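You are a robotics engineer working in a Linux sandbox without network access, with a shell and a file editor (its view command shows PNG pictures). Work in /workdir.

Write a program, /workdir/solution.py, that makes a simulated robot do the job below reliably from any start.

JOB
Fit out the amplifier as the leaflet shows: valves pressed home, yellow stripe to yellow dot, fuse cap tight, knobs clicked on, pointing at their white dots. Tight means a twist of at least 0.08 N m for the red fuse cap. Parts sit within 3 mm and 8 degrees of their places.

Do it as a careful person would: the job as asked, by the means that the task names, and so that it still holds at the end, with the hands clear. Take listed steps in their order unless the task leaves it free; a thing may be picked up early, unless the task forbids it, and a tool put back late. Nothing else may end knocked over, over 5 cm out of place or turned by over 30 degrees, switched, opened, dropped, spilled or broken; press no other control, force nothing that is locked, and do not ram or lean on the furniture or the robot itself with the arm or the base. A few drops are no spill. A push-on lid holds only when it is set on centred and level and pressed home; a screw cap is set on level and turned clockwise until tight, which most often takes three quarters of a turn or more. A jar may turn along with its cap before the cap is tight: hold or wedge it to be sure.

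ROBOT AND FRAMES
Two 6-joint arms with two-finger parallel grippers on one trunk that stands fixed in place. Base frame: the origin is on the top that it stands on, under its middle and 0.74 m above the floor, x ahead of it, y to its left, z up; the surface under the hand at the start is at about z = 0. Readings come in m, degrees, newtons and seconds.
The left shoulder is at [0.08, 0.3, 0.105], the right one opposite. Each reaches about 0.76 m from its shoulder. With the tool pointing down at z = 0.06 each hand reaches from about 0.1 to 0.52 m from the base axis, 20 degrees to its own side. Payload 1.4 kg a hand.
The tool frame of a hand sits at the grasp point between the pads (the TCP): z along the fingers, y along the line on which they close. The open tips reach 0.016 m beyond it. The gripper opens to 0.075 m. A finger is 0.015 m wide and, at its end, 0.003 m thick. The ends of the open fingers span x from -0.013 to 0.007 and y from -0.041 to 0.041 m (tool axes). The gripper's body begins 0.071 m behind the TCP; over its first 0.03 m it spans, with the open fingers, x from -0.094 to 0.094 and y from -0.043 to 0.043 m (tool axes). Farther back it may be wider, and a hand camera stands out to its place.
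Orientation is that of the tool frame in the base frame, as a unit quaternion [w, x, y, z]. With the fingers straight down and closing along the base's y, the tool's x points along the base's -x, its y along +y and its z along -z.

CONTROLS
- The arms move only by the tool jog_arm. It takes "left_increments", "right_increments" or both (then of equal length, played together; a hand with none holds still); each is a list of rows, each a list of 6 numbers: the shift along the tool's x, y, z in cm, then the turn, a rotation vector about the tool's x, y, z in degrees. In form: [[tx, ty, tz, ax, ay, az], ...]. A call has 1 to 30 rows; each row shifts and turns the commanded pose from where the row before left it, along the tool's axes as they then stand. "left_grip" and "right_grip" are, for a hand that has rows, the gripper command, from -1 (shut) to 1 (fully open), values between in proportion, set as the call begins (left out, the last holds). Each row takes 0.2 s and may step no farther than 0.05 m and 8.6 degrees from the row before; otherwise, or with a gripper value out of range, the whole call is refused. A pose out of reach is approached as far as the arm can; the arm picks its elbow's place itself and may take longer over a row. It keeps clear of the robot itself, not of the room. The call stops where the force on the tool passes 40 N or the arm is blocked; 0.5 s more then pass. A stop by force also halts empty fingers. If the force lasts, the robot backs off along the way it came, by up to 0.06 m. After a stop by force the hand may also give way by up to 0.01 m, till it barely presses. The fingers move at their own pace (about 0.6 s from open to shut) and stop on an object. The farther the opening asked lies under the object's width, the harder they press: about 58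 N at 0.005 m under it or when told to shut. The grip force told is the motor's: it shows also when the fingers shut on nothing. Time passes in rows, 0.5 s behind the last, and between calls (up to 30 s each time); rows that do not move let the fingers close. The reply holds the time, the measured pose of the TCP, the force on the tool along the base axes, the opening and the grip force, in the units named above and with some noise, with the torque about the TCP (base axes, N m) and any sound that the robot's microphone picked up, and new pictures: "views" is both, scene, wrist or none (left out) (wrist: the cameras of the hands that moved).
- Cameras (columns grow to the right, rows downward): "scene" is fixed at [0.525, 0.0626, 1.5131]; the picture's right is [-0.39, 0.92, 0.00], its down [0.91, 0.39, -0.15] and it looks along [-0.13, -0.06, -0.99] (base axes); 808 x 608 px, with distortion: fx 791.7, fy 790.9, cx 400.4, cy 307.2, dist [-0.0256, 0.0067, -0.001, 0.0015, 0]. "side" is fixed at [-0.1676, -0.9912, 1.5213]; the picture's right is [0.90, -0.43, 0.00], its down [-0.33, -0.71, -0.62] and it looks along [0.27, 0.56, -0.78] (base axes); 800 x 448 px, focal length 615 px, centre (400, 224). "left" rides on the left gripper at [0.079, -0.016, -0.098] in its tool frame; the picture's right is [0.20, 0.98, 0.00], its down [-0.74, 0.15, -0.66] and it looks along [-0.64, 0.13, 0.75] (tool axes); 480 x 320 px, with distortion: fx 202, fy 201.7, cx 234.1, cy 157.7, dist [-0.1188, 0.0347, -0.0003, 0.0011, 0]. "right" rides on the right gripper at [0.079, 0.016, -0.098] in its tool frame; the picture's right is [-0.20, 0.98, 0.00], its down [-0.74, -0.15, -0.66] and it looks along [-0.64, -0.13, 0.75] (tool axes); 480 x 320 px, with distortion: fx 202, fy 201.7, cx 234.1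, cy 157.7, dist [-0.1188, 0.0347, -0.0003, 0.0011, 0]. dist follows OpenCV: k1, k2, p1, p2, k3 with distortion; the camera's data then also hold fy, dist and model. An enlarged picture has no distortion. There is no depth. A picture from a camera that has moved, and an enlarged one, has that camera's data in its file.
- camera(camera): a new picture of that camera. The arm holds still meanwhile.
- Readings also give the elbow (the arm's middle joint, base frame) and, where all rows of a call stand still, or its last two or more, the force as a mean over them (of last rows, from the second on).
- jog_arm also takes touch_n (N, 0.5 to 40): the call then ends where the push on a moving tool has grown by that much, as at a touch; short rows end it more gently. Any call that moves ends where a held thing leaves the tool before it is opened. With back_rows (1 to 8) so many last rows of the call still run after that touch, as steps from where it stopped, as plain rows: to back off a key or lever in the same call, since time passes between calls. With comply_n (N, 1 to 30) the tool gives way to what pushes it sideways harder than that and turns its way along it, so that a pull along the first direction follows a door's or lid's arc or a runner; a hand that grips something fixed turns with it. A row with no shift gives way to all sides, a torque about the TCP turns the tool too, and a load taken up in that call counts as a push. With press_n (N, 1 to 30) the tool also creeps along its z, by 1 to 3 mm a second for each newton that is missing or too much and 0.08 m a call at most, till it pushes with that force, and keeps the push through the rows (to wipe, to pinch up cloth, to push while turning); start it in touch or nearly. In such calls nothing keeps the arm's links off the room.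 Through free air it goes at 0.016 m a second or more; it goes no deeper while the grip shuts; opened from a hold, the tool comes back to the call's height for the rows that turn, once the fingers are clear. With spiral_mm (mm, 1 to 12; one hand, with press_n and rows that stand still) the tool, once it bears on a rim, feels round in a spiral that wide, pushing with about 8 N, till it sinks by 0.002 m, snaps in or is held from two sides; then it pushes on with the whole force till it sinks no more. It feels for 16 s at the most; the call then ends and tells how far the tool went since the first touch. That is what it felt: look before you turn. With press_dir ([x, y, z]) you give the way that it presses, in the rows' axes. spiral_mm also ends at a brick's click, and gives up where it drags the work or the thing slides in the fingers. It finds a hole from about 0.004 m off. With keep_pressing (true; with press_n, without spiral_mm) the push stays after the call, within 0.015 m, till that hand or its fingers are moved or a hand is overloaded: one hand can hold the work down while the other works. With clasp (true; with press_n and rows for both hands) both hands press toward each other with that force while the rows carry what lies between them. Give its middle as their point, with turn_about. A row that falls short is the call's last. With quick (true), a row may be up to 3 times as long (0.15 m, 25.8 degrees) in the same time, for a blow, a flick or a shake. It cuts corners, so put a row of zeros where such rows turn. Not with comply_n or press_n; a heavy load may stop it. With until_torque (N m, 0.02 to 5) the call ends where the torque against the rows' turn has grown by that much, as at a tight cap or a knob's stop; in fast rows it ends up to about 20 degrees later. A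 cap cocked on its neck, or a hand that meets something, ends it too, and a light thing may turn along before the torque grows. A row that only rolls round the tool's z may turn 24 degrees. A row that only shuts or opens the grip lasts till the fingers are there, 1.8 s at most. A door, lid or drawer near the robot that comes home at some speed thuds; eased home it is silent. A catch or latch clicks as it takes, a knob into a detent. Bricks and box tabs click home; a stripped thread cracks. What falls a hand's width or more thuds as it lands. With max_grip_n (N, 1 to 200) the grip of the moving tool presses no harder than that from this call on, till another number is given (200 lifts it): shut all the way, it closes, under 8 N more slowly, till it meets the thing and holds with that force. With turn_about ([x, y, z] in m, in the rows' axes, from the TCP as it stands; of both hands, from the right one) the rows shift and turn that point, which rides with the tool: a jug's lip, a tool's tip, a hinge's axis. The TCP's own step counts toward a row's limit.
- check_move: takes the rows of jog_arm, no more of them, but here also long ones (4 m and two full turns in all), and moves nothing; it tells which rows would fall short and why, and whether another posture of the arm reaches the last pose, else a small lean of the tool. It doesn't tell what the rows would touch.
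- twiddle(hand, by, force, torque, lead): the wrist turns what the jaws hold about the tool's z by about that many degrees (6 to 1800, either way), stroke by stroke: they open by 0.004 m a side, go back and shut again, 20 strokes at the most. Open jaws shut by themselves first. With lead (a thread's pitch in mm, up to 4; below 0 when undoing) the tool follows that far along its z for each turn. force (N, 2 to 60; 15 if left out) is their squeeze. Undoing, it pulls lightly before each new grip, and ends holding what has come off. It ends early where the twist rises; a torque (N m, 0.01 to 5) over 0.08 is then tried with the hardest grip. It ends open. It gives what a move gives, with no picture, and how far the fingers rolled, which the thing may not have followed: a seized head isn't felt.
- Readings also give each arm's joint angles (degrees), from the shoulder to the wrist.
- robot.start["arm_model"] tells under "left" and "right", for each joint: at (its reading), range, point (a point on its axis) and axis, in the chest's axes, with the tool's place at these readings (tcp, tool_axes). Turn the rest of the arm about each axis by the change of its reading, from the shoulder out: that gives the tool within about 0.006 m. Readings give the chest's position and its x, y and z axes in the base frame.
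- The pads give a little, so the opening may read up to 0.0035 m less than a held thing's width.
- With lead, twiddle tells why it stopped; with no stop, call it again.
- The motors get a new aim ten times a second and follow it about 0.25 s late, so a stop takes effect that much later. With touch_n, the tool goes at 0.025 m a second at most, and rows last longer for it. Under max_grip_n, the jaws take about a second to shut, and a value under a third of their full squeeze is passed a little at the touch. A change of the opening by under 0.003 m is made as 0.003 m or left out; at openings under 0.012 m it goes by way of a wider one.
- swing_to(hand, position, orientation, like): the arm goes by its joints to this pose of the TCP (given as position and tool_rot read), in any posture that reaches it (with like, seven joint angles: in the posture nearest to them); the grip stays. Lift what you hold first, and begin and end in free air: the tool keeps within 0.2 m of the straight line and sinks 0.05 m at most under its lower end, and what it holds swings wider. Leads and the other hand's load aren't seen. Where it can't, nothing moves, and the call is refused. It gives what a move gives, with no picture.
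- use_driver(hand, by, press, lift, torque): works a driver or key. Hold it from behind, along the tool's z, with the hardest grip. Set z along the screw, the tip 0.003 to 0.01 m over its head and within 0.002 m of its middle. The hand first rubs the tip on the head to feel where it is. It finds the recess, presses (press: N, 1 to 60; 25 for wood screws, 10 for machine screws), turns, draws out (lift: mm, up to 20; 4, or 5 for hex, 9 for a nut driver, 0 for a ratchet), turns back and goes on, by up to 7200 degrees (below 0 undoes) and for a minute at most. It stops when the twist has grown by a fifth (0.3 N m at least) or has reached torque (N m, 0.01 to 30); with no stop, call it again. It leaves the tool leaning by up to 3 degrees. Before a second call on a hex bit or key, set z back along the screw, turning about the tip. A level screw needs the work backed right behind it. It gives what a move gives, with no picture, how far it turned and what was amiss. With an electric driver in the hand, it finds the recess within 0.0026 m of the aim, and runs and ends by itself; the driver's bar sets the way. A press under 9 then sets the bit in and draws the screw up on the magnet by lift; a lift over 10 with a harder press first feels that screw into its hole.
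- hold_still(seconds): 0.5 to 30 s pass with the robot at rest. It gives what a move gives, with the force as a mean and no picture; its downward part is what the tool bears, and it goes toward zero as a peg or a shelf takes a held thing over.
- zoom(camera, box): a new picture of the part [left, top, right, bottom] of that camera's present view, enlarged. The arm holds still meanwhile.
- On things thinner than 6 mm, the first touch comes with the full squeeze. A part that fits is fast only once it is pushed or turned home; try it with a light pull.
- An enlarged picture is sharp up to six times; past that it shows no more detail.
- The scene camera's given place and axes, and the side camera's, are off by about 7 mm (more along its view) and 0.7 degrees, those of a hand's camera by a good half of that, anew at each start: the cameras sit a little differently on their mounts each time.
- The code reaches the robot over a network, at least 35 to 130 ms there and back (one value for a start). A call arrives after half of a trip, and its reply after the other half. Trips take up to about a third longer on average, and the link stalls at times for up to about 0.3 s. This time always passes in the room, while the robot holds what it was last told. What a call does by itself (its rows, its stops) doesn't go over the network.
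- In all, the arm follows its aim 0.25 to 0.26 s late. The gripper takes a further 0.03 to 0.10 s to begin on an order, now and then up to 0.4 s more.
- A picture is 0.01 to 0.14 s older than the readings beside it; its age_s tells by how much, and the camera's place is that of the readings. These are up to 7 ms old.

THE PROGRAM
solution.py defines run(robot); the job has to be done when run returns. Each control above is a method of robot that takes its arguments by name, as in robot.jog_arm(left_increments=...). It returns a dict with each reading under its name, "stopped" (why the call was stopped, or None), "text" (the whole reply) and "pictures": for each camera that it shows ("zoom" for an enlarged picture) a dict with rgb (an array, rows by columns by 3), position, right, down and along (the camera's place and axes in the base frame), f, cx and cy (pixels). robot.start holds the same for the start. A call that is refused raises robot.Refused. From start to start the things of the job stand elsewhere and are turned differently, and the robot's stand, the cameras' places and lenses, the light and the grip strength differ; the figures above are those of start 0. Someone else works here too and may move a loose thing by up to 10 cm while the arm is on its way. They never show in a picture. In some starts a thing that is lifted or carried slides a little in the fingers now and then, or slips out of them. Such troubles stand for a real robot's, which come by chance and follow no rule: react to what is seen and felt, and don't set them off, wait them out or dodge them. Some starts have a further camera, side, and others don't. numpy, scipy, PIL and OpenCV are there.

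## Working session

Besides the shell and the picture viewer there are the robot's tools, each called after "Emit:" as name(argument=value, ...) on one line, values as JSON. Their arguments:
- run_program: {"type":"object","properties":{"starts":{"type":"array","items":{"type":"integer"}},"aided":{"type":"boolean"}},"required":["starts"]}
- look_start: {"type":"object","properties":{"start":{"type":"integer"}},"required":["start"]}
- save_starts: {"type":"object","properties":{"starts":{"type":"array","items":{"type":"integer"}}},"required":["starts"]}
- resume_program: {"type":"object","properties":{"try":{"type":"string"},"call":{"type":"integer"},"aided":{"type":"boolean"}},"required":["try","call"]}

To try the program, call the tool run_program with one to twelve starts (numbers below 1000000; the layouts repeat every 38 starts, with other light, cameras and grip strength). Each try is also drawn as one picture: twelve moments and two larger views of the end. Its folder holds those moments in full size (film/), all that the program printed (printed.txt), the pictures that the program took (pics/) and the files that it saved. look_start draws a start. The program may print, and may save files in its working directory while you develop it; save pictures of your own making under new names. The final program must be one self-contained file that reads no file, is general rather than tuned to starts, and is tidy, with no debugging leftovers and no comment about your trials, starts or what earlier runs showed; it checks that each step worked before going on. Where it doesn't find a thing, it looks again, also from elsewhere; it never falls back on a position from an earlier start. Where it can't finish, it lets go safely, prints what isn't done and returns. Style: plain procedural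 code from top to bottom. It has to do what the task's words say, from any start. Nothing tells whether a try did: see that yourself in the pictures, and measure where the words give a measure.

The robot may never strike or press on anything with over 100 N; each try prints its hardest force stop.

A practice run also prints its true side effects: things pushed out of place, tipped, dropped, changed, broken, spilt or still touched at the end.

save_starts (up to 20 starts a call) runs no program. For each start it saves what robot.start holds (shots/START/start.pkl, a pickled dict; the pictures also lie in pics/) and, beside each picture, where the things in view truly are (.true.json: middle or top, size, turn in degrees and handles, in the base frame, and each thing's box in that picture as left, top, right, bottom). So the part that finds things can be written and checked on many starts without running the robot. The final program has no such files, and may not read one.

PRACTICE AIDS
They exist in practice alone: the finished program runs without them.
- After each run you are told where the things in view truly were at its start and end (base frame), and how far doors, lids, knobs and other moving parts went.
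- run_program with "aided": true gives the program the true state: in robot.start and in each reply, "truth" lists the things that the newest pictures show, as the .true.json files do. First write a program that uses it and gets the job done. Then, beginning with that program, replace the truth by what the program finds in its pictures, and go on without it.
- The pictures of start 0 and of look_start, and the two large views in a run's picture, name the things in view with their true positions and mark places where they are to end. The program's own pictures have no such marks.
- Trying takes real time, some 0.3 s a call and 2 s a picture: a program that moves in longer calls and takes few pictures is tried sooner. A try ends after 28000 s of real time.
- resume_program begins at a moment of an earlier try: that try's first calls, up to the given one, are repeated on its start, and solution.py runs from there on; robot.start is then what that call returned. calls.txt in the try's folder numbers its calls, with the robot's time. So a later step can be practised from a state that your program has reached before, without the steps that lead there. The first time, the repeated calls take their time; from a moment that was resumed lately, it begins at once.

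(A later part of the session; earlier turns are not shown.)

```bash
cd /workdir && cat src/f_finding.py dev/harness.py dev/prims.py dev/cap1.py dev/surv2.py tools/t_plan.py tools/surv.py tools/lib.py tools/mock.py tools/par.sh tools/build.sh
```

```text
# ---------------------------------------------------------------- finding things

# Ranges of log brightness, log red over green and log green over blue, against the table's grey.
COLOURS = {
    "dull": ((-9, 0.1), (-0.25, 0.42), (-0.25, 0.42)),
    "red": ((-9, 9), (0.75, 9), (-0.3, 0.5)),
    "brown": ((-1.8, -0.2), (0.37, 0.85), (0.2, 0.85)),
    "wood": ((-1.3, 0.4), (0.12, 0.5), (0.2, 0.7)),
    "cream": ((-0.2, 9), (0.0, 0.2), (0.05, 0.24)),
    "yellow": ((-1.5, 9), (-0.15, 0.45), (0.65, 9)),
    "plain": ((-9, 9), (-0.2, 0.16), (-0.2, 0.14)),
}
# Coloured stretches of each part in mm: from and to which height, radius, and by which radius the colour has ended.
PATCHES = {
    "tall": [("black", 2, 19.5, 15.7, 21), ("glassy", 26, 86, 14, 23)],
    "short": [("red", 2, 19.5, 15.7, 21), ("glassy", 26, 54, 13, 22)],
    "fat": [("brown", 2, 19.5, 15.7, 21), ("glassy", 26, 96, 15, 30)],
    "can": [("spot", 79, 79, 4.5, 12)],
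    "knob": [("cream", 3, 16, 12, 18)],
    "cap": [("red", 3, 23, 12.5, 19)],
}
STOCK = {"large block": 1, "small block": 1, "tall": 4, "fat": 1, "short": 2, "can": 2, "fuse": 1, "cap": 1, "knob": 3}
WORK_AREA = lattice(np.arange(0, 0.72, 0.003), np.arange(-0.78, 0.78, 0.003), [0])
LEANS = {"tall": (92, 25), "short": (97, 30), "fat": (98, 83, 25)}


def coloured(view, colour):
    """How much each pixel of a view has a colour, from 0 to 1."""
    if not view.colours:
        logs = np.log(cv2.GaussianBlur(view.rgb, (0, 0), 0.6) + 12)
        table = sample(view, WORK_AREA[::23], logs)
        table = table[np.isfinite(table[:, 0])]
        table = table if len(table) > 30 else logs[::6, ::6].reshape(-1, 3)
        table = table[np.ptp(table, axis=1) <= max(0.4, np.percentile(np.ptp(table, axis=1), 10))]
        grey = np.median(table[table.mean(1) >= np.percentile(table.mean(1), 30)], 0)
        for width in (0.1, 0.06, 0.04):
            off = table - grey
            grey += np.average(off, 0, np.exp(-(np.ptp(off, axis=1) / width) ** 2 - (off.mean(1) / 0.3) ** 2) + 1e-12)
        logs -= grey.astype(np.float32)
        light = logs.mean(2)
        view.colours["tints"] = light, logs[..., 0] - logs[..., 1], logs[..., 1] - logs[..., 2]
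        width = max(3 * MM * view.f / view.pose[2, 3] * -view.pose[2, 2], 1.2)
        grain = cv2.GaussianBlur(np.abs(light - cv2.GaussianBlur(light, (0, 0), width)), (0, 0), width)
        view.colours["glassy"] = np.clip(grain / 0.1 - 0.2, 0, 1) * coloured(view, "dull")
        view.colours["black"] = np.clip(-light / 0.9 - 0.25, 0, 1) * coloured(view, "dull")
        view.colours["spot"] = np.clip((cv2.GaussianBlur(light, (0, 0), 3 * width) - light) / 0.15 - 0.3, 0, 1)
        raised = cv2.morphologyEx(light, cv2.MORPH_TOPHAT, np.ones((int(6 * width) * 2 + 1,) * 2))
        view.colours["table"] = coloured(view, "plain") * ((raised < 0.2) | (light < 0.1))
        for base in ("black", "brown", "red"):  # closed over the stripe and over highlights
            view.colours[base] = cv2.morphologyEx(coloured(view, base), cv2.MORPH_CLOSE, np.ones((int(width) * 2 + 3,) * 2))
    if colour not in view.colours:
        ranges = zip(view.colours["tints"], COLOURS[colour], (0.3, 0.06, 0.05))
        view.colours[colour] = np.prod([np.clip(np.minimum(tint - low, high - tint) / soft + 0.5, 0, 1)
                                        for tint, (low, high), soft in ranges], 0)
    return view.colours[colour]


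def share(view, colour, points):
    """The share of each set of points (..., m, 3) that falls on a colour."""
    return np.nan_to_num(sample(view, points, coloured(view, colour))).mean(-1)


def rings(radius, heights, count=12):
    angles, z = lattice(np.arange(count) * 2 * np.pi / count, heights).T
    return np.c_[radius * np.cos(angles), radius * np.sin(angles), z] * MM


def probes(kind, pose):
    """For each colour of a thing, points in its frame that show it and points round about that do not."""
    if kind in HOLES:
        half, along = SOLIDS[kind][0][1], (-0.8, -0.4, 0, 0.4, 0.8)
        edge = np.vstack([lattice(along, (-1, 1), [0]), lattice((-1, 1), along, [0])])
        return [("wood", edge * (half - 5 * MM) + BLOCK_TOP * UP, edge * (half + 8 * MM) + BLOCK_TOP * UP)]
    found = []
    for colour, bottom, top, radius, beyond in PATCHES[kind]:
        level = rings(1, [0]) / MM @ pose[:3, :3]
        outside = (level * beyond + np.outer((top + bottom) / 2 + (top - bottom) * 0.3 * level[:, 2], UP)) * MM
        inside = rings(0.7 * radius, np.linspace(bottom + 1, top - 1, 3 + int((top - bottom) / 20)), 6)
        found.append((colour, inside, outside[np.abs(level[:, 2]) < 0.8]))
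    return found


def contrast(view, kind, poses):
    """How well the colours of a thing stand out at each of some poses that lean alike, up to 1."""
    scores = [share(view, colour, carry(poses, inside)) * (1 - 0.8 * share(view, colour, carry(poses, outside)))
              for colour, inside, outside in probes(kind, poses[0])]
    return np.prod(scores, 0) ** (1 / len(scores))


def resting(kind, tilt):
    """The pose of a thing that rests at a tilt on the plane z = 0, its middle over the origin."""
    if not tilt:
        return np.eye(4)
    pose = turn(1, tilt) @ shift(-HEIGHT[kind] / 2 * UP)
    profile = np.array([(radius, 0, z) for z0, r0, z1, r1, _ in SIDES[kind] for z, radius in ((z0, r0), (z1, r1))]
                       + [(radius, 0, z) for z, radius, _ in RIMS[kind]]) * MM
    return lifted(pose, -carry(pose, profile)[:, 2].min())


def ground(points):
    """Height of the table, a block or the chassis under each point."""
    heights = np.zeros(len(points))
    for item in S.things:
        if item.kind == "chassis" or item.kind in HOLES:
            over = (np.abs(carry(inverse(item.pose), points)[:, :2]) < SOLIDS[item.kind][0][1][:2]).all(1)
            heights[over] = PLATE if item is S.chassis else BLOCK_TOP
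    return heights


def guesses(view, kind, tilt, places):
    """Poses at a tilt at which a picture's colours suggest a thing, the best first."""
    rest, block, things = resting(kind, tilt), kind in HOLES, solid_things() + fixed_things()
    colour, inside, _ = probes(kind, rest)[0]
    key = carry(rest, inside.mean(0))
    steep = 0 < tilt < 60 * DEG
    spots = places + np.outer(0 if block or steep else ground(places), UP)
    spots = spots[share(view, colour, spots[:, None] + key[2] * UP + rings(22 if block else 3, [0], 5)) > 0.4]
    spots = spots[in_sight(view, spots + key[2] * UP, things)]
    inner, outer = (spots[:, None] + key[2] * UP + rings(radius, [0]) for radius in ((22, 110) if block else (3, 30)))
    merit = share(view, colour, inner) * (1 - share(view, colour, outer)) ** 0.5
    spots = spots[np.argsort(-merit)[:min((merit > 0.3).sum(), 3000)]]
    angles = np.arange(0, 180, 4) if block else np.arange(0, 360, 9) if tilt else np.zeros(1)
    poses = (shift(spots) @ turn(2, angles * DEG)[:, None] @ shift(-key * [1, 1, 0]) @ rest).reshape(-1, 4, 4)
    scores = contrast(view, kind, poses) if len(poses) else np.zeros(0)
    poses, kept = poses[np.argsort(-scores)[:min((scores > 0.25).sum(), 20000)]], []
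    depth = overlap(kind, poses, things)
    poses = poses[(depth < 8 * MM) & ((depth > -9 * MM) | (not steep))]  # a steep valve leans on something
    while len(poses) and len(kept) < (4 if block else 4 + STOCK[kind] * (10 if tilt > 1 else 3)):
        kept.append(poses[0])
        ends = carry(inverse(poses[0]) @ poses, np.outer([0, HEIGHT[kind]], UP))
        poses = poses[length((ends - ends[0]) * [1, 1, 0.7]).max(1) > (0.02 if block else 0.014)]
    return kept


def solid_things(*spared):
    spared = [getattr(item, "stands_for", item) for item in spared]
    return [item for item in S.things if item.kind != "clutter" and not any(item is other for other in spared)]


def refit(item, views, spread, height=0.7 * MM):
    """Fit a resting thing to pictures; returns how well its edges and its colour agree with them."""
    axis, tipped = item.pose[:3, 2], lean(item.pose) > 10 * DEG
    frame = shift(middle(item)) @ turn(2, np.arctan2(axis[1], axis[0]))
    turns = spread / HEIGHT[item.kind] * np.array([1.5, 1.5, 2]) if tipped else [0.3 * DEG, 0.3 * DEG, 1e-5]
    doubt = [spread * (1 + tipped), spread, height, *((1e-5, 1e-5, spread / 0.1) if item.kind in HOLES else turns)]
    item.pose, edges = fit_outline(item, views, frame, doubt, solid_things(item))
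    return edges * np.clip(0.6 + 0.7 * colour_match(item, views), 0, 1)


def settle(item, views, spread):
    """Refit a thing from several starts round about and keep the best."""
    offsets = np.vstack([np.zeros(3), rings(3 * spread / MM, [0], 6)])
    trials = [thing(item.kind, shift(offset) @ item.pose, stands_for=item) for offset in offsets]
    scores = [refit(trial, views, spread) for trial in trials]
    item.pose = trials[np.argmax(scores)].pose
    return refit(item, views, 1.5 * MM, 1.5 * MM)


def colour_match(item, views):
    """The share of a thing's visible face that has its main colour."""
    if item.kind == "fuse":
        return 1.0
    colour, points, _ = probes(item.kind, item.pose)[0]
    inward = points
    if item.kind not in HOLES:
        _, bottom, top, radius, _ = PATCHES[item.kind][0]
        points, inward = (rings(radius + extra, np.linspace(bottom, top, 5), 24) for extra in (0.5, -0.8))
    points, inward = carry(item.pose, points), carry(item.pose, inward)
    values = np.concatenate([sample(view, inward, coloured(view, colour))
                             [facing(view, points, item) & in_sight(view, points, solid_things(item))] for view in views])
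    return np.nansum(values) / (np.isfinite(values).sum() + 2)


def overlap(kind, poses, things):
    """How deep a thing at one or more poses reaches into any of these things."""
    axis = carry(poses, np.outer(np.linspace(0.2, 0.8, 5) * HEIGHT[kind], UP))
    return -gap(axis, 0.8 * SOLIDS[kind][0][2], things, -1.0, 0.01)


def closer(views, item):
    """A view that shows a thing well: one of these, or a new enlarged one, which is added."""
    points = around(corners(item), 8 * MM)
    for view in views[1:]:
        if (np.abs(project(view, points) / view.size - 0.5) < 0.5).all():
            return view
    if views[0].camera == "scene" and in_sight(views[0], points).any():
        views.append(look("scene", around(np.round(middle(item), 1), 0.17)))
    return views[-1]


def candidates(view, kind, tilts):
    """Things of a kind that may be in a view."""
    blocks = [item for item in S.things if item.kind in HOLES]
    if kind == "fuse":
        return [thing(kind, item.pose @ shift(FUSE_HOLE - 14 * MM * UP)) for item in blocks if item.kind == "small block"]
    places = WORK_AREA[::2 if kind in HOLES else 1]
    poses = [pose for tilt in tilts for pose in guesses(view, kind, tilt * DEG, places)]
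    if kind == "small block":
        hole = HOLES[kind] + rings(9, [0])
        poses = [min(pose, pose @ turn(2, np.pi), key=lambda p: share(view, "wood", carry(p, hole))) for pose in poses]
    if kind == "tall":  # dark all over, so that its ends are easily mistaken
        poses += [pose @ shift(0.078 * UP) @ turn(0, np.pi) for pose in poses if lean(pose) > 60 * DEG]
    return [thing(kind, pose) for pose in poses]


def holes():
    return [item.pose @ shift(hole) for item in S.things if item.kind in HOLES for hole in HOLES[item.kind]]


def best_valve(pose, views, spread):
    """The kind of valve that best explains the pictures at a pose, and its score."""
    trials = [thing(kind, pose) for kind in VALVES]
    scores = [refit(trial, views, spread) + 0.08 * (missing(trial.kind) > 0) for trial in trials]
    return trials[np.argmax(scores)], max(scores)


def find_in_holes(views):
    """Add the valves that cover holes of the blocks."""
    found = []
    for hole in holes():
        rim, view = carry(hole, rings(13, [0.5], 24)), closer(views, thing("short", hole))
        if share(view, "wood", rim) < 0.6:
            found.append(best_valve(hole, [view], 1.5 * MM))
    for item, score in sorted(found, key=lambda entry: -entry[1]):
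        rim = carry(item.pose, rings(13, [0.5], 24))
        if score > 0.25 and overlap(item.kind, item.pose, solid_things()) < 3 * MM and in_sight(views[0], rim, solid_things()).mean() > 0.3:
            item.score = score
            S.things.append(item)


def missing(kind):
    return max(STOCK[kind] - sum(item.kind == kind for item in S.things), 0)


def find(views, kinds, needed):
    """Add what these views show of the things that are missing."""
    found = []
    for kind in filter(missing, kinds):
        for item in candidates(views[0], kind, LEANS.get(kind, [0])):
            view = closer(views, item)
            score = refit(item, [view], 3 * MM)
            known = any(other.kind == kind and length(middle(other) - middle(item)) < 4 * MM and best > score
                        for best, other in found)
            if score > 0.4 and not known:
                found.append((settle(item, [view], 3 * MM), item))
    for score, item in sorted(found, key=lambda entry: -entry[0]):
        if score > needed and missing(item.kind) and (item.kind == "fuse" or overlap(item.kind, item.pose, solid_things()) < 3 * MM):
            item.score = score
            S.things.append(item)


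def map_clutter(view):
    """Map what stands on the table besides the job's own things."""
    origin = shift([0, -0.8, 0])
    shape = np.rint(2 * SOLIDS["clutter"][0][1][:2] / CELL).astype(int)
    cells = carry(origin, lattice(np.arange(shape[0]), np.arange(shape[1]), [0]) * CELL)
    taken = np.all([sample(view, cells + z * UP, coloured(view, "table")) < 0.5 for z in (0.006, 0.018)], 0)
    for z in (0.002, 0.018):
        steps = toward_eye(view, cells[taken] + z * UP)
        taken[taken] = (gap(steps, 0.0, solid_things() + fixed_things(), -1.0, 0.01) > 4 * MM) & in_sight(view, cells[taken] + z * UP)
    taken = ndimage.binary_closing(ndimage.binary_opening(taken.reshape(shape), np.ones((3, 3))), np.ones((19, 19)))
    distance = (ndimage.distance_transform_edt(~taken) - ndimage.distance_transform_edt(taken)) * CELL
    S.things = solid_things() + [thing("clutter", origin, map=distance)]


def measure_spin(item, views):
    """Turn a valve or knob about its axis so that its stripe or pointer lies toward +x; False if none shows."""
    angles = np.arange(0, 360, 1.5) * DEG
    knob = item.kind == "knob"
    line = (lattice(np.linspace(4, 11, 8), [0], [17.8]) if knob else lattice([16.2], [0], np.linspace(2, 19, 8))) * MM
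    points = carry(item.pose @ turn(2, angles), line).reshape(-1, 3)
    total, weight = np.zeros(len(angles)), np.zeros(len(angles))
    for view in views:
        normals = np.tile(item.pose[:3, 2], (len(points), 1)) if knob else np.repeat(
            (item.pose @ turn(2, angles))[:, :3, 0], len(line), 0)
        square = np.maximum((normals * unit(view.pose[:3, 3] - points)).sum(1) + 0.1, 0)
        square = (square * in_sight(view, points, solid_things(item))).reshape(len(angles), -1)
< truncated lines 280-312 >
...ck_{name}.pkl', 'wb'))
    log('checkpoint', name, 't', S.reply['t'])
def restore(robot, path):
    vars(S).update(pickle.load(open('/workdir/' + path, 'rb')))
    S.robot = Counted(robot)
def truth_of(name):
    return [t for t in S.truth if name in t['name']]
def keep(name, o):
    pickle.dump(o, open(name + '.pkl', 'wb'))
def slim(v):
    w = SimpleNamespace(**vars(v)); w.rgb = v.rgb.astype(np.uint8); return w
def restore3(robot):
    restore(robot,'runs/013_start3/ck_cal.pkl')
    for a in S.arm.values():a.errors[2,2]+=.012
    S.scene_pose=lifted(S.scene_pose,.012)
def grip_pose(azimuth, tilt, height, depth=0.0):
    return turn(2, azimuth) @ shift(np.multiply.outer(height, UP)) @ turn(1, np.pi + tilt) @ shift(np.multiply.outer(-depth, UP))
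KNOWN=None
def show(tag,h,goal=None,name=None):
    global KNOWN
    A=S.arm[h];r=S.reply;s=''
    if goal is not None:
        v=to_vector(inverse(goal)@tool(h)@A.hold);s='off %s rot %s'%(np.round(v[:3]*1000,1),np.round(v[3:]/DEG,1))
    extra={k:v for k,v in r.items() if not k.startswith(('left','right','chest')) and k not in('text','t','truth','pictures','stopped','arm_model','stops so far')}
    log(tag,s,'F',r[h+'_force'],'T',r[h+'_torque'],'w %.1f g %.0f'%(r[h+'_grip_width']*1000,r[h+'_grasp_force']),extra or '')
def truth_near(h,name,p):
    look(h)
    t=min(truth_of(name),key=lambda t:length(np.array(t['centre'])-p),default=None)
    log('  truth',t and (t['centre'],t['yaw'],t['tilt'],t['foot_top_z']))
def best_grip(h,poses,tilts,height,depth=0.,hover=.03):
    a,f=lattice(np.arange(0,360,10)*DEG,np.array(tilts)*DEG).T;G=grip_pose(a,f,height+0*a,depth+0*a)
    room=np.min([np.minimum(joints_for(h,lifted(P,z)@G)[1],(75*DEG-abs(joints_for(h,lifted(P,z)@G)[0][:,4]))) for P in poses for z in(0,hover)],0)
    c=np.min([clearance(h,joints_for(h,P@G)[0],finger_balls(.045),S.things) for P in poses],0)
    k=(np.minimum(room,10*DEG)-.05*abs(f)-10*(c<.003)).argmax();log('grip',round(a[k]/DEG),round(f[k]/DEG),'room',round(room[k]/DEG,1),'clear',round(c[k]*1000));return G[k]
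def fetch(h,item,G,opening,force,up=.04):
    A=S.arm[h];T=item.pose@G;set_jaws(h,opening)
    S.things.append(item);travel(h,joints_for(h,T@shift([0,0,-.05]))[0] if joints_for(h,T@shift([0,0,-.05]))[1]>0 else joints_for(h,lifted(T,.03))[0],.01)
    v=look(h,around(carry(item.pose,np.array([[0,0,0],[0,0,HEIGHT[item.kind]]])),.025))
    p,s=fit_outline(item,[v],shift(middle(item)),[.002,.002,.0005,.5*DEG,.5*DEG,1e-4]);log('refit',(p[:3,3]-item.pose[:3,3])*1000,round(s,2));item.pose=p;T=p@G
    glide(h,T@shift([0,0,-.012]));steer(h,T@shift([0,0,-.012]));glide(h,T);steer(h,T)
    set_jaws(h,0,force);send(h,[A.aim]*3);A.held=item;A.hold=inverse(tool(h))@item.pose;show('gripped',h)
    glide(h,lifted(tool(h),up));show('lifted',h)
def in_hand(h,tag='hand'):
    A=S.arm[h];it=A.held;it.pose=tool(h)@A.hold
    v=look(h,around(carry(it.pose,np.array([[0,0,0],[0,0,HEIGHT[it.kind]]])),.022));T=tool_at(h,v.joints);it.pose=T@A.hold
    p,s=fit_outline(it,[v],T,[.0015,.0007,.0015,1*DEG,3*DEG,1*DEG]);new=inverse(T)@p
    log(tag,'base moved',(new[:3,3]-A.hold[:3,3])*1000,'turn',to_vector(new@inverse(A.hold))[3:]/DEG,round(s,2));A.hold=new;it.pose=p
    keep('hand%d'%S.calls,(slim(v),it.kind,p))
def held_pose(hand):
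    return tool(hand) @ S.arm[hand].hold
def seek(hand, goal, entry, lead, sunk=3*MM, force=4, tries=25):
    arm = S.arm[hand]
    point = carry(arm.hold, lead * UP)
    at = lambda offset, z: shift(np.r_[offset, z]) @ goal @ inverse(arm.hold)
    glide(hand, at([0, 0], entry + 4 * MM)); steer(hand, at([0, 0], entry + 4 * MM), point)
    bias = arm.aim - joints_for(hand, at([0, 0], entry + 4 * MM))[0]
    places = lattice(*[np.arange(-7, 7.1, 0.5) * MM] * 2)
    odds = (1 + (length(places) / (2.5 * MM)) ** 2) ** -2.5
    near = np.exp(-(length(places[:, None] - places) / (1.5 * MM)) ** 4)
    drift, aims = np.zeros(2), []
    for k in range(tries):
        target = places[(near @ odds).argmax()]
        down = bearing(hand, at(target - drift, entry - sunk), point, force) + bias
        over = joints_for(hand, at(target - drift, entry + 4 * MM))[0] + bias
        send(hand, aims + [over, over, down, down], 0.12)
        reached = carry(tool(hand), point) - carry(goal, lead * UP)
        log('  tap', target*1000, reached*1000, S.reply[hand+'_force'])
        if reached[2] < entry - sunk:
            return reached, bias
        drift += 0.4 * (reached[:2] - target)
        odds *= 1 - 0.8 * np.exp(-(length(places - reached[:2]) / (1.5 * MM)) ** 4)
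        aims = [joints_for(hand, at(reached[:2], entry + 5 * MM))[0] + bias]
    return reached, bias
def presses(h,goal,lead,forces,name,twist=0):
    A=S.arm[h];point=carry(A.hold,lead*UP);t=carry(tool(h),point);g=goal.copy();g[:3,3]=t-lead*UP;T=g@inverse(A.hold)
    for F in forces:
        try: send(h,[bearing(h,T,point,F)]*3,.15)
        except Setback as e: log(str(e)[:90])
        show('F=%g'%F,h,goal)
        if F in forces[1::2]:truth_near(h,name,goal[:3,3])
    send(h,[A.joints]*2,.2);ease(h);show('eased',h,goal);in_hand(h);show('eased',h,goal);truth_near(h,name,goal[:3,3])
def let_go(h,w,name,goal):
    A=S.arm[h];set_jaws(h,w);A.held.pose=tool(h)@A.hold;A.held=None;glide(h,lifted(tool(h),.03));truth_near(h,name,goal[:3,3])
def held_pose(hand):
    return tool(hand) @ S.arm[hand].hold
def seek(hand, goal, entry, lead, sunk=3*MM, force=4, tries=25):
    arm = S.arm[hand]
    point = carry(arm.hold, lead * UP)
    at = lambda offset, z: shift(np.r_[offset, z]) @ goal @ inverse(arm.hold)
    glide(hand, at([0, 0], entry + 4 * MM)); steer(hand, at([0, 0], entry + 4 * MM), point)
    bias = arm.aim - joints_for(hand, at([0, 0], entry + 4 * MM))[0]
    places = lattice(*[np.arange(-7, 7.1, 0.5) * MM] * 2)
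    odds = (1 + (length(places) / (2.5 * MM)) ** 2) ** -2.5
    near = np.exp(-(length(places[:, None] - places) / (1.5 * MM)) ** 4)
    drift, aims = np.zeros(2), []
    for k in range(tries):
        target = places[(near @ odds).argmax()]
        down = bearing(hand, at(target - drift, entry - sunk), point, force) + bias
        over = joints_for(hand, at(target - drift, entry + 4 * MM))[0] + bias
        send(hand, aims + [over, over, down, down], 0.12)
        reached = carry(tool(hand), point) - carry(goal, lead * UP)
        log('  tap', target*1000, reached*1000, S.reply[hand+'_force'])
        if reached[2] < entry - sunk:
            return reached, bias
        drift += 0.4 * (reached[:2] - target)
        odds *= 1 - 0.8 * np.exp(-(length(places - reached[:2]) / (1.5 * MM)) ** 4)
        aims = [joints_for(hand, at(reached[:2], entry + 5 * MM))[0] + bias]
    return reached, bias
def presses(h,goal,lead,forces,name,twist=0):
    A=S.arm[h];point=carry(A.hold,lead*UP);t=carry(tool(h),point);g=goal.copy();g[:3,3]=t-lead*UP;T=g@inverse(A.hold)
    for F in forces:
        try: send(h,[bearing(h,T,point,F)]*3,.15)
        except Setback as e: log(str(e)[:90])
        show('F=%g'%F,h,goal)
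        if F in forces[1::2]:truth_near(h,name,goal[:3,3])
    send(h,[A.joints]*2,.2);ease(h);show('eased',h,goal);in_hand(h);show('eased',h,goal);truth_near(h,name,goal[:3,3])
def let_go(h,w,name,goal):
    A=S.arm[h];set_jaws(h,w);A.held.pose=tool(h)@A.hold;A.held=None;glide(h,lifted(tool(h),.03));truth_near(h,name,goal[:3,3])
def run(robot):
    restore(robot,'runs/020_start3/ck_capon.pkl');h='right';A=S.arm[h];C=S.chassis.pose;S.calls=495
    goal=C@shift(HOLDER-[0,0,.007]);P=tool(h)@A.hold
    base=shift(P[:3,3]);G=inverse(base)@tool(h);point=A.hold[:3,3]
    take_in(robot.start);set_jaws(h,.036);ease(h);base[2,3]=.0635;tight=0
    for stroke in range(12):
        set_jaws(h,.034);send(h,[joints_for(h,base@turn(2,a*DEG)@G)[0] for a in(-10,10,30,50,70,70)],.7);steer(h,base@turn(2,70*DEG)@G)
        set_jaws(h,0,(8,15,30,200,200)[tight]);send(h,[A.aim]*2);row=[];top=0
        for a in (60,50,40,30,20,10,0,-10):
            T=base@turn(2,a*DEG)@G
            try: send(h,[bearing(h,T,point,2)]*2,.5)
            except Setback as e: log(str(e)[:90])
            got=wrap(heading(tool(h))-heading(T))/DEG
            top=max(top,got);row.append('%.2f/%.1f%s'%(S.reply[h+'_torque'][2],got,S.reply.get('heard','')))
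        log(stroke,' '.join(row),'z %.1f'%((tool(h)@A.hold)[2,3]*1000),S.reply[h+'_grasp_force']);truth_near(h,'cap',goal[:3,3])
        if tight or top>1.6:tight+=1
        if tight==5:break
    set_jaws(h,.04);glide(h,lifted(tool(h),.04));truth_near(h,'cap',goal[:3,3])
def run(robot):
    S.calls=0;set_up(Counted(robot));S.truth=robot.start.get('truth');t0=time.process_time()
    for h in SIDE: rise(h)
    find_chassis()
    for h in SIDE:
        calibrate(h);m=fit_arm(h);log(h,len(m),m.round(1),time.process_time()-t0)
        travel(h,parked(h))
    checkpoint('cal')
    V=[look('scene')]
    for x,y in lattice((.17,.47),(-.55,-.28,0,.28,.55)):
        if in_frame('scene',S.scene_pose,np.array([x,y,0]),-100):V.append(look('scene',lattice((x-.17,x+.17),(y-.16,y+.16),[0.02])))
    keep('views',([slim(v) for v in V],S.truth,robot.start.get('truth')))
exec(open('/workdir/tools/lib.py').read());exec(open('/workdir/tools/surv.py').read())
for i in map(int,sys.argv[1:]):
    T,z=survey_data(i);S.things=pickle.load(open(f'data/things{i}.pkl','rb'));S.chassis=S.things[0];S.shunned=[];t0=time.time();s=''
    S.things=[it for it in S.things if it.kind not in NAME or it.kind in HOLES or min(length(centre(it)-t['centre']) for t in T)<.02]
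    for it in S.things:it.home=False;it.spun=getattr(it,'spun',False) or lean(it.pose)<.1
    for kind,seat in seats():
        seat=S.chassis.pose@seat;s+=' '+kind[:2]
        for leg in range(5):
            C=[it for it in S.things if it.kind==kind and not it.home]
            if not C:s+='?';break
            r=min((plan(it,seat) for it in C),key=lambda r:r.cost)
            if r.cost>30:r=min((plan(it,seat,True) for it in C),key=lambda r:r.cost);s+='W'
            if not np.isfinite(r.cost):
                src=[np.isfinite([grip_costs(h,it,it.pose,grips_for(kind),.022,3.5*MM) for h in SIDE]).sum() for it in C]
                s+='!!(src%s goal%d at%s)'%(src,np.isfinite([leaving_costs(h,C[0],[seat],grips_for(kind)) for h in SIDE]).sum(),np.round(C[0].pose[:2,3],2));C[0].pose=seat;C[0].home=True;break
            S.arm[r.hand].hold=inverse(r.grip);p,done=choose_place(r);it=r.item
            s+='%s%.0f/%d'%(r.hand[0].upper(),r.cost,np.arccos(-r.grip[2,2])/DEG+.5)+('t' if r.play<.005 else '');it.pose=p
            if done:it.home=True;break
            if not it.spun and lean(p)<.1:it.spun=True;it.pose=p@turn(2,S.random.uniform(0,7))
    print(i,'%.0fs'%(time.time()-t0),s.replace('np.int64',''))
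# load a survey made after calibration (dev/surv2.py); the truth is moved into the program's frame
def survey_data(i):
    d=glob.glob(f'/workdir/runs/*_start{i}/views.pkl')[-1][:-9]
    vars(S).update(pickle.load(open(d+'ck_cal.pkl','rb')));V,t1,t0=pickle.load(open(d+'views.pkl','rb'))
    T=[]
    for t in t0+t1:
        if not any(t['name']==u['name'] and length(np.subtract(t['centre'],u['centre']))<.01 for u in T):T.append(dict(t))
    c=[t for t in T if 'chassis' in t['name']][0];F=S.chassis.pose@inverse(shift([*c['centre'][:2],0])@turn(2,c['yaw']*DEG))
    for t in T:t['centre']=carry(F,np.array(t['centre']));t['yaw']+=heading(F)/DEG
    for v in V:v.rgb=v.rgb.astype(np.float32);v.robot=robot_balls(v)
    return T,V
NAME={'tall':'tall v','fat':'fat v','short':'short v','can':'screen','knob':'knob','cap':'fuse cap','large block':'large','small block':'small','fuse':'cartr'}
def centre(it): return carry(it.pose,[0,0,(HEIGHT[it.kind]-.013*(it.kind in VALVES))/2])
# offline access to the program's modules
import glob,pickle,sys,os,time
for f in sorted(glob.glob('/workdir/src/[a-y]_*.py')): exec(compile(open(f).read(),f,'exec'))
np.set_printoptions(precision=2,suppress=True,linewidth=170)
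def fake(start): set_up(SimpleNamespace(start=start))
def drawn(view,items,others=(),size=None,crop=None):
    im=view.rgb.astype(np.uint8);K=2;im=cv2.resize(im,None,fx=K,fy=K,interpolation=cv2.INTER_CUBIC)
    for it in items:
        P=edge_profiles(view,it,2*MM,others)[0]
        for u in (project(view,P) if len(P) else []): cv2.circle(im,tuple(np.rint((u+.5)*K-.5).astype(int)),1,(0,255,0),-1)
    if crop is not None:
        u=project(view,middle(items[0]));w=int(crop*view.f/length(middle(items[0])-view.pose[:3,3])*K);im=cv2.getRectSubPix(im,(w,w),tuple(map(float,u*K)))
    return im if size is None else cv2.resize(im,size,interpolation=cv2.INTER_AREA)
def sheet(ims,cols,name='view/a.png'):
    ims=list(ims)+[ims[0]*0]*(-len(ims)%cols);cv2.imwrite('/workdir/'+name,np.vstack([np.hstack(ims[k:k+cols]) for k in range(0,len(ims),cols)])[...,::-1])
# kinematic stand-in for the robot: follows rows exactly, returns a stored picture
class Mock:
    class Refused(Exception): pass
    def __init__(self,start):
        self.start=start;self.T={h:read_pose(start,h) for h in SIDE};self.w={h:.075 for h in SIDE};self.t=0;self.n=0
    def reply(self):
        r={'stopped':None,'t':self.t,'text':''};self.n+=1
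        for h,T in self.T.items():
            r.update({h+'_position':T[:3,3].tolist(),h+'_tool_rot':Rotation.from_matrix(T[:3,:3]).as_quat(scalar_first=True).tolist(),h+'_grip_width':self.w[h],h+'_force':[0,0,0],h+'_torque':[0,0,0],h+'_grasp_force':0})
        return r
    def jog_arm(self,**k):
        for h in SIDE:
            rows=k.get(h+'_increments',[]);assert len(rows)<=30
            for r in rows:
                r=np.array(r);assert length(r[:3])<=5 and length(r[3:])<=8.6,r
                self.T[h]=self.T[h]@from_vector(r*np.repeat([.01,DEG],3));self.t+=.2
            if h+'_grip' in k:self.w[h]=(k[h+'_grip']+1)*.0375
        self.t+=.6;return self.reply()
    def swing_to(self,**k):return self.reply()
    def zoom(self,camera,box):
        assert 0<=box[0]<box[2]<=808 and 0<=box[1]<box[3]<=608,box
        P=S.scene_pose if camera=='scene' else self.T[camera]@S.arm[camera].mount
        return {'pictures':{'zoom':dict(rgb=np.random.randint(0,255,(320,480,3),np.uint8),f=300,cx=240,cy=160,position=P[:3,3],right=P[:3,0],down=P[:3,1],along=P[:3,2])}}
#!/bin/sh
# par.sh script first last: run a test on two cores and make a sheet of what it drew
export OMP_NUM_THREADS=1 OPENBLAS_NUM_THREADS=1; cd /workdir; rm -f /tmp/ims?.pkl
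python3 tools/$1.py $(seq $2 2 $3) > /tmp/a.txt 2>&1 &
python3 tools/$1.py $(seq $(($2+1)) 2 $3) > /tmp/b.txt 2>&1; wait; cat /tmp/a.txt /tmp/b.txt | sort -s -n -k1,1
python3 -c "
exec(open('tools/lib.py').read());I=sum([pickle.load(open(f,'rb')) for f in glob.glob('/tmp/ims?.pkl')],[])
if I:sheet(I[:48],2000//I[0].shape[1])"
#!/bin/sh
# build.sh [dev script]: concatenate the modules (plus harness and a dev main) into solution.py
cd /workdir
cat src/[a-y]_*.py > solution.py
[ -n "$1" ] && cat dev/harness.py dev/$1.py >> solution.py
python3 -m py_compile solution.py && wc -l solution.py
```

```bash
cd /workdir && sed -n 275,295p src/f_finding.py; sed -n 1,22p dev/harness.py; cat dev/ins5.py; cat tools/t_find.py; cat tools/lay.py; ls runs; ls runs/024_start38
```

```text
    for view in views:
        normals = np.tile(item.pose[:3, 2], (len(points), 1)) if knob else np.repeat(
            (item.pose @ turn(2, angles))[:, :3, 0], len(line), 0)
        square = np.maximum((normals * unit(view.pose[:3, 3] - points)).sum(1) + 0.1, 0)
        square = (square * in_sight(view, points, solid_things(item))).reshape(len(angles), -1)
        logs = np.log(np.nan_to_num(sample(view, points)) + 15).reshape(len(angles), -1, 3)
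        shade = -logs.mean(2) if knob else logs[..., 1] - logs[..., 2]
        if square.any():
            total += (square * (shade - np.median(shade[square > 0]))).sum(1)
            weight += square.sum(1)
    profile = ndimage.gaussian_filter1d(total / (weight + 0.3), 2, mode="wrap")
    offsets = wrap(angles - angles[profile.argmax()])
    crest = np.maximum(profile - 0.4 * profile.max(), 0) * (np.abs(offsets) < 20 * DEG)
    item.profile = profile.max()
    if profile.max() < 0.35:
        return False
    item.pose = item.pose @ turn(2, angles[profile.argmax()] + np.average(offsets, weights=crest))
    return True


# ======== development harness (not in the final program)
import pickle, time, traceback
np.set_printoptions(precision=2, suppress=True, linewidth=170)
LOG = open('log.txt', 'w')
def log(*a):
    print('[%d]' % getattr(S, 'calls', 0), *a, file=LOG, flush=True)
class Counted:
    def __init__(self, robot):
        self.robot, self.start, self.Refused = robot, robot.start, robot.Refused
    def __getattr__(self, name):
        def call(**k):
            S.calls += 1
            r = getattr(self.robot, name)(**k)
            if 'truth' in r and r['truth']: S.truth = r['truth']
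            return r
        return call
def checkpoint(name):
    pickle.dump({k: v for k, v in vars(S).items() if k != 'robot'}, open(f'ck_{name}.pkl', 'wb'))
    log('checkpoint', name, 't', S.reply['t'])
def restore(robot, path):
def held_pose(hand):
    return tool(hand) @ S.arm[hand].hold
def seek(hand, goal, entry, lead, sunk=3*MM, force=4, tries=25):
    arm = S.arm[hand]
    point = carry(arm.hold, lead * UP)
    at = lambda offset, z: shift(np.r_[offset, z]) @ goal @ inverse(arm.hold)
    glide(hand, at([0, 0], entry + 4 * MM)); steer(hand, at([0, 0], entry + 4 * MM), point)
    bias = arm.aim - joints_for(hand, at([0, 0], entry + 4 * MM))[0]
    places = lattice(*[np.arange(-7, 7.1, 0.5) * MM] * 2)
    odds = (1 + (length(places) / (2.5 * MM)) ** 2) ** -2.5
    near = np.exp(-(length(places[:, None] - places) / (1.5 * MM)) ** 4)
    drift, aims = np.zeros(2), []
    for k in range(tries):
        target = places[(near @ odds).argmax()]
        down = bearing(hand, at(target - drift, entry - sunk), point, force) + bias
        over = joints_for(hand, at(target - drift, entry + 4 * MM))[0] + bias
        send(hand, aims + [over, over, down, down], 0.12)
        reached = carry(tool(hand), point) - carry(goal, lead * UP)
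        log('  tap', target*1000, reached*1000, S.reply[hand+'_force'])
        if reached[2] < entry - sunk:
            return reached, bias
        drift += 0.4 * (reached[:2] - target)
        odds *= 1 - 0.8 * np.exp(-(length(places - reached[:2]) / (1.5 * MM)) ** 4)
        aims = [joints_for(hand, at(reached[:2], entry + 5 * MM))[0] + bias]
    return reached, bias
def presses(h,goal,lead,forces,name,twist=0):
    A=S.arm[h];point=carry(A.hold,lead*UP);t=carry(tool(h),point);g=goal.copy();g[:3,3]=t-lead*UP;T=g@inverse(A.hold)
    for F in forces:
        try: send(h,[bearing(h,T,point,F)]*3,.15)
        except Setback as e: log(str(e)[:90])
        show('F=%g'%F,h,goal)
        if F in forces[1::2]:truth_near(h,name,goal[:3,3])
    send(h,[A.joints]*2,.2);ease(h);show('eased',h,goal);in_hand(h);show('eased',h,goal);truth_near(h,name,goal[:3,3])
def let_go(h,w,name,goal):
    A=S.arm[h];set_jaws(h,w);A.held.pose=tool(h)@A.hold;A.held=None;glide(h,lifted(tool(h),.03));truth_near(h,name,goal[:3,3])
def run(robot):
    restore3(robot);S.calls=146;h='right';A=S.arm[h];C=S.chassis.pose;take_in(robot.start);ease(h)
    cap=thing('cap',shift([.357,-.323,0]));knob=thing('knob',shift([.229,-.236,0])@turn(2,-81*DEG));can=thing('can',shift([.351,-.24,0]));can2=thing('can',shift([.175,-.302,0]))
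    S.things+=[cap,knob,can,can2,thing('small block',shift([.426,-.295,0])@turn(2,-9*DEG)),thing('knob',shift([.294,-.247,0])),thing('knob',shift([.168,-.187,0]))]
    def job(item,goal,tilts,height,depth,w,force,entry,name,spin):
        S.things.remove(item)
        log('=====',name)
        goal=goal@turn(2,heading(item.pose)-heading(goal)+spin*DEG)
        G=best_grip(h,[item.pose,goal],tilts,height,depth)
        fetch(h,item,G,w,force,.09 if name=='can' else .04);in_hand(h)
        travel(h,joints_for(h,lifted(goal,entry+(.03 if name=='cap' else .015))@inverse(A.hold))[0],.01);in_hand(h);truth_near(h,name,goal[:3,3]);checkpoint(name)
        seek(h,goal,entry,0.,tries=12);truth_near(h,name,goal[:3,3]);return goal
    g=job(can,C@shift(SOCKETS[6]-[0,0,.014]),[0,10,20,-10,-20,30],.066,0.,.06,10,.014,'can',0)
    presses(h,g,0.,(3,6,10,14),'can');let_go(h,.055,'can',g)
    g=job(knob,C@shift(SHAFTS[1]-[0,0,.012]),[0,10,20,-10,-20],.012,.009,.044,200,.012,'knob',40)
    presses(h,g,0.,(3,6,10,14,18,22,26),'knob');let_go(h,.036,'knob',g)
    g=job(cap,C@shift(HOLDER-[0,0,.012]),[0,10,20,-10,-20],.019,.009,.044,200,.012,'cap',60)
    presses(h,g,0.,(3,6),'cap');checkpoint('capon')
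exec(open('/workdir/tools/lib.py').read());exec(open('/workdir/tools/surv.py').read())
def closer(views,item): return max(views[1:],key=lambda v:-np.abs(project(v,middle(item))/v.size-.5).max())
ims=[]
for i in map(int,sys.argv[1:]):
    T,z=survey_data(i);t0=time.time();s=''
    find(z,HOLES,.4);K=[k for k in STOCK if k not in HOLES];find(z,K,.5);find_in_holes(z);find(z,K,.38)
    for it in sorted(S.things[2:],key=lambda it:list(STOCK).index(it.kind)):
        d=min([length(centre(it)-t['centre']) for t in T if NAME[it.kind] in t['name']],default=.999)
        bad=d>.005 and not(d==.999 and it.kind in HOLES)
        s+=' %s%d%s'%(it.kind[:2],it.score*100,'!%d'%(d*1000) if bad else '')
        if bad or it.score<.45 and lean(it.pose)>.1:im=drawn(closer(z,it),[it],(),(250,250),.15);cv2.putText(im,'%d %s %d %d'%(i,it.kind,it.score*100,d*1000),(3,15),0,.5,(255,255,0),2);ims.append(im)
    for kind in STOCK:
        for t in T:
            if NAME[kind] in t['name'] and not any(it.kind==kind and length(centre(it)-t['centre'])<.005 for it in S.things):
                s+=' MISS-'+kind;it=thing('knob',shift(t['centre']));im=drawn(closer(z,it),[thing('fuse',shift(t['centre']))],(),(250,250),.15);cv2.putText(im,'%d MISS %s'%(i,kind),(3,15),0,.5,(255,0,0),2);ims.append(im)
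    map_clutter(z[0]);sp=[(it.kind[0],measure_spin(it,[closer(z,it)]),it) for it in S.things if it.kind in VALVES+('knob',)]
    for k,ok,it in sp:it.spun=ok
    pickle.dump(S.things,open(f'data/things{i}.pkl','wb'));s+=' |'+' '.join('%s%d'%(k,it.profile*100)+('(%d)'%(wrap(heading(it.pose)-min(T,key=lambda t:length(t['centre']-centre(it)))['yaw']*DEG)/DEG) if ok and lean(it.pose)<.1 else '') for k,ok,it in sp)
    print(i,'%.0fs'%(time.time()-t0),s)
pickle.dump(ims,open('/tmp/ims%d.pkl'%(int(sys.argv[1])%2),'wb'))
import json,glob,pickle,sys
import numpy as np, cv2
def things(i):
    th={}
    for f in glob.glob(f'/workdir/shots/{i}/pics/*.true.json'):
        for t in json.load(open(f))['things']:
            th[(t['name'],tuple(t['centre']))]=t
    return list(th.values())
if __name__=='__main__':
  tiles=[]
  for i in range(38):
    S=330
    im=np.full((300,480,3),255,np.uint8)
    P=lambda x,y:(int(240-y*S),int(260-x*S))
    for sy in(.3,-.3):
        cv2.circle(im,P(.06,sy),10,(0,0,0),-1);cv2.circle(im,P(.06,sy),int(.5*S),(200,200,200),1)
    cv2.circle(im,P(0,0),8,(0,0,0),1)
    n=0
    for t in things(i):
        c=t['centre'];a=np.radians(t['yaw']);s=t['size'];nm=t['name']
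        u=np.array([np.cos(a),np.sin(a)]);v=np.array([-u[1],u[0]])
        if 'chassis' in nm or 'block' in nm:
            pts=[np.array(c[:2])+u*s[0]/2*p+v*s[1]/2*q for p,q in((1,1),(1,-1),(-1,-1),(-1,1))]
            cv2.polylines(im,[np.array([P(*p) for p in pts])],True,(0,120,0) if 'chas' in nm else (0,120,200),1)
            if 'chas' in nm:
                cv2.line(im,P(*pts[0]),P(*pts[3]),(0,0,0),5)
        else:
            n+=1
            col={'tall':(0,0,0),'fat ':(0,100,180),'shor':(0,0,255),'scre':(150,150,150),'crea':(0,200,200),'red ':(255,0,255),'cart':(255,0,0)}.get(nm[:4],(0,255,0))
            if t['tilt']>30:
                cv2.line(im,P(*(np.array(c[:2])+v*s[2]/2)),P(*(np.array(c[:2])-v*s[2]/2)),col,4)
            else: cv2.circle(im,P(*c[:2]),max(2,int(s[0]/2*S)),col,-1)
    cv2.putText(im,f'{i} n={n}',(5,20),0,.6,(0,0,0),2);cv2.rectangle(im,(0,0),(479,299),(0,0,0),1)
    tiles.append(im)
  tiles+=[tiles[0]*0]*2
  for k in(0,20):
    cv2.imwrite(f'view/lay{k}.png',np.vstack([np.hstack(tiles[k+r*4:k+r*4+4]) for r in range(5)]))
003_start1
004_start0
005_start0
005_start38
006_start0
007_start0
008_start0
009_start0
009_start10
010_start1
010_start10
010_start11
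010_start12
010_start2
010_start3
010_start4
010_start5
010_start6
010_start7
010_start8
010_start9
011_start0
011_start3
012_start0
012_start3
013_start0
013_start3
014_start3
015_start3
016_start3
017_start3
018_start3
019_start3
020_start3
021_start3
022_start3
023_start3
024_start38
024_start39
024_start40
024_start41
024_start42
024_start43
024_start44
024_start45
024_start46
024_start47
024_start48
024_start49
calls.txt
ck_cal.pkl
film
film.png
log.txt
pics
printed.txt
solution.py
views.pkl
```

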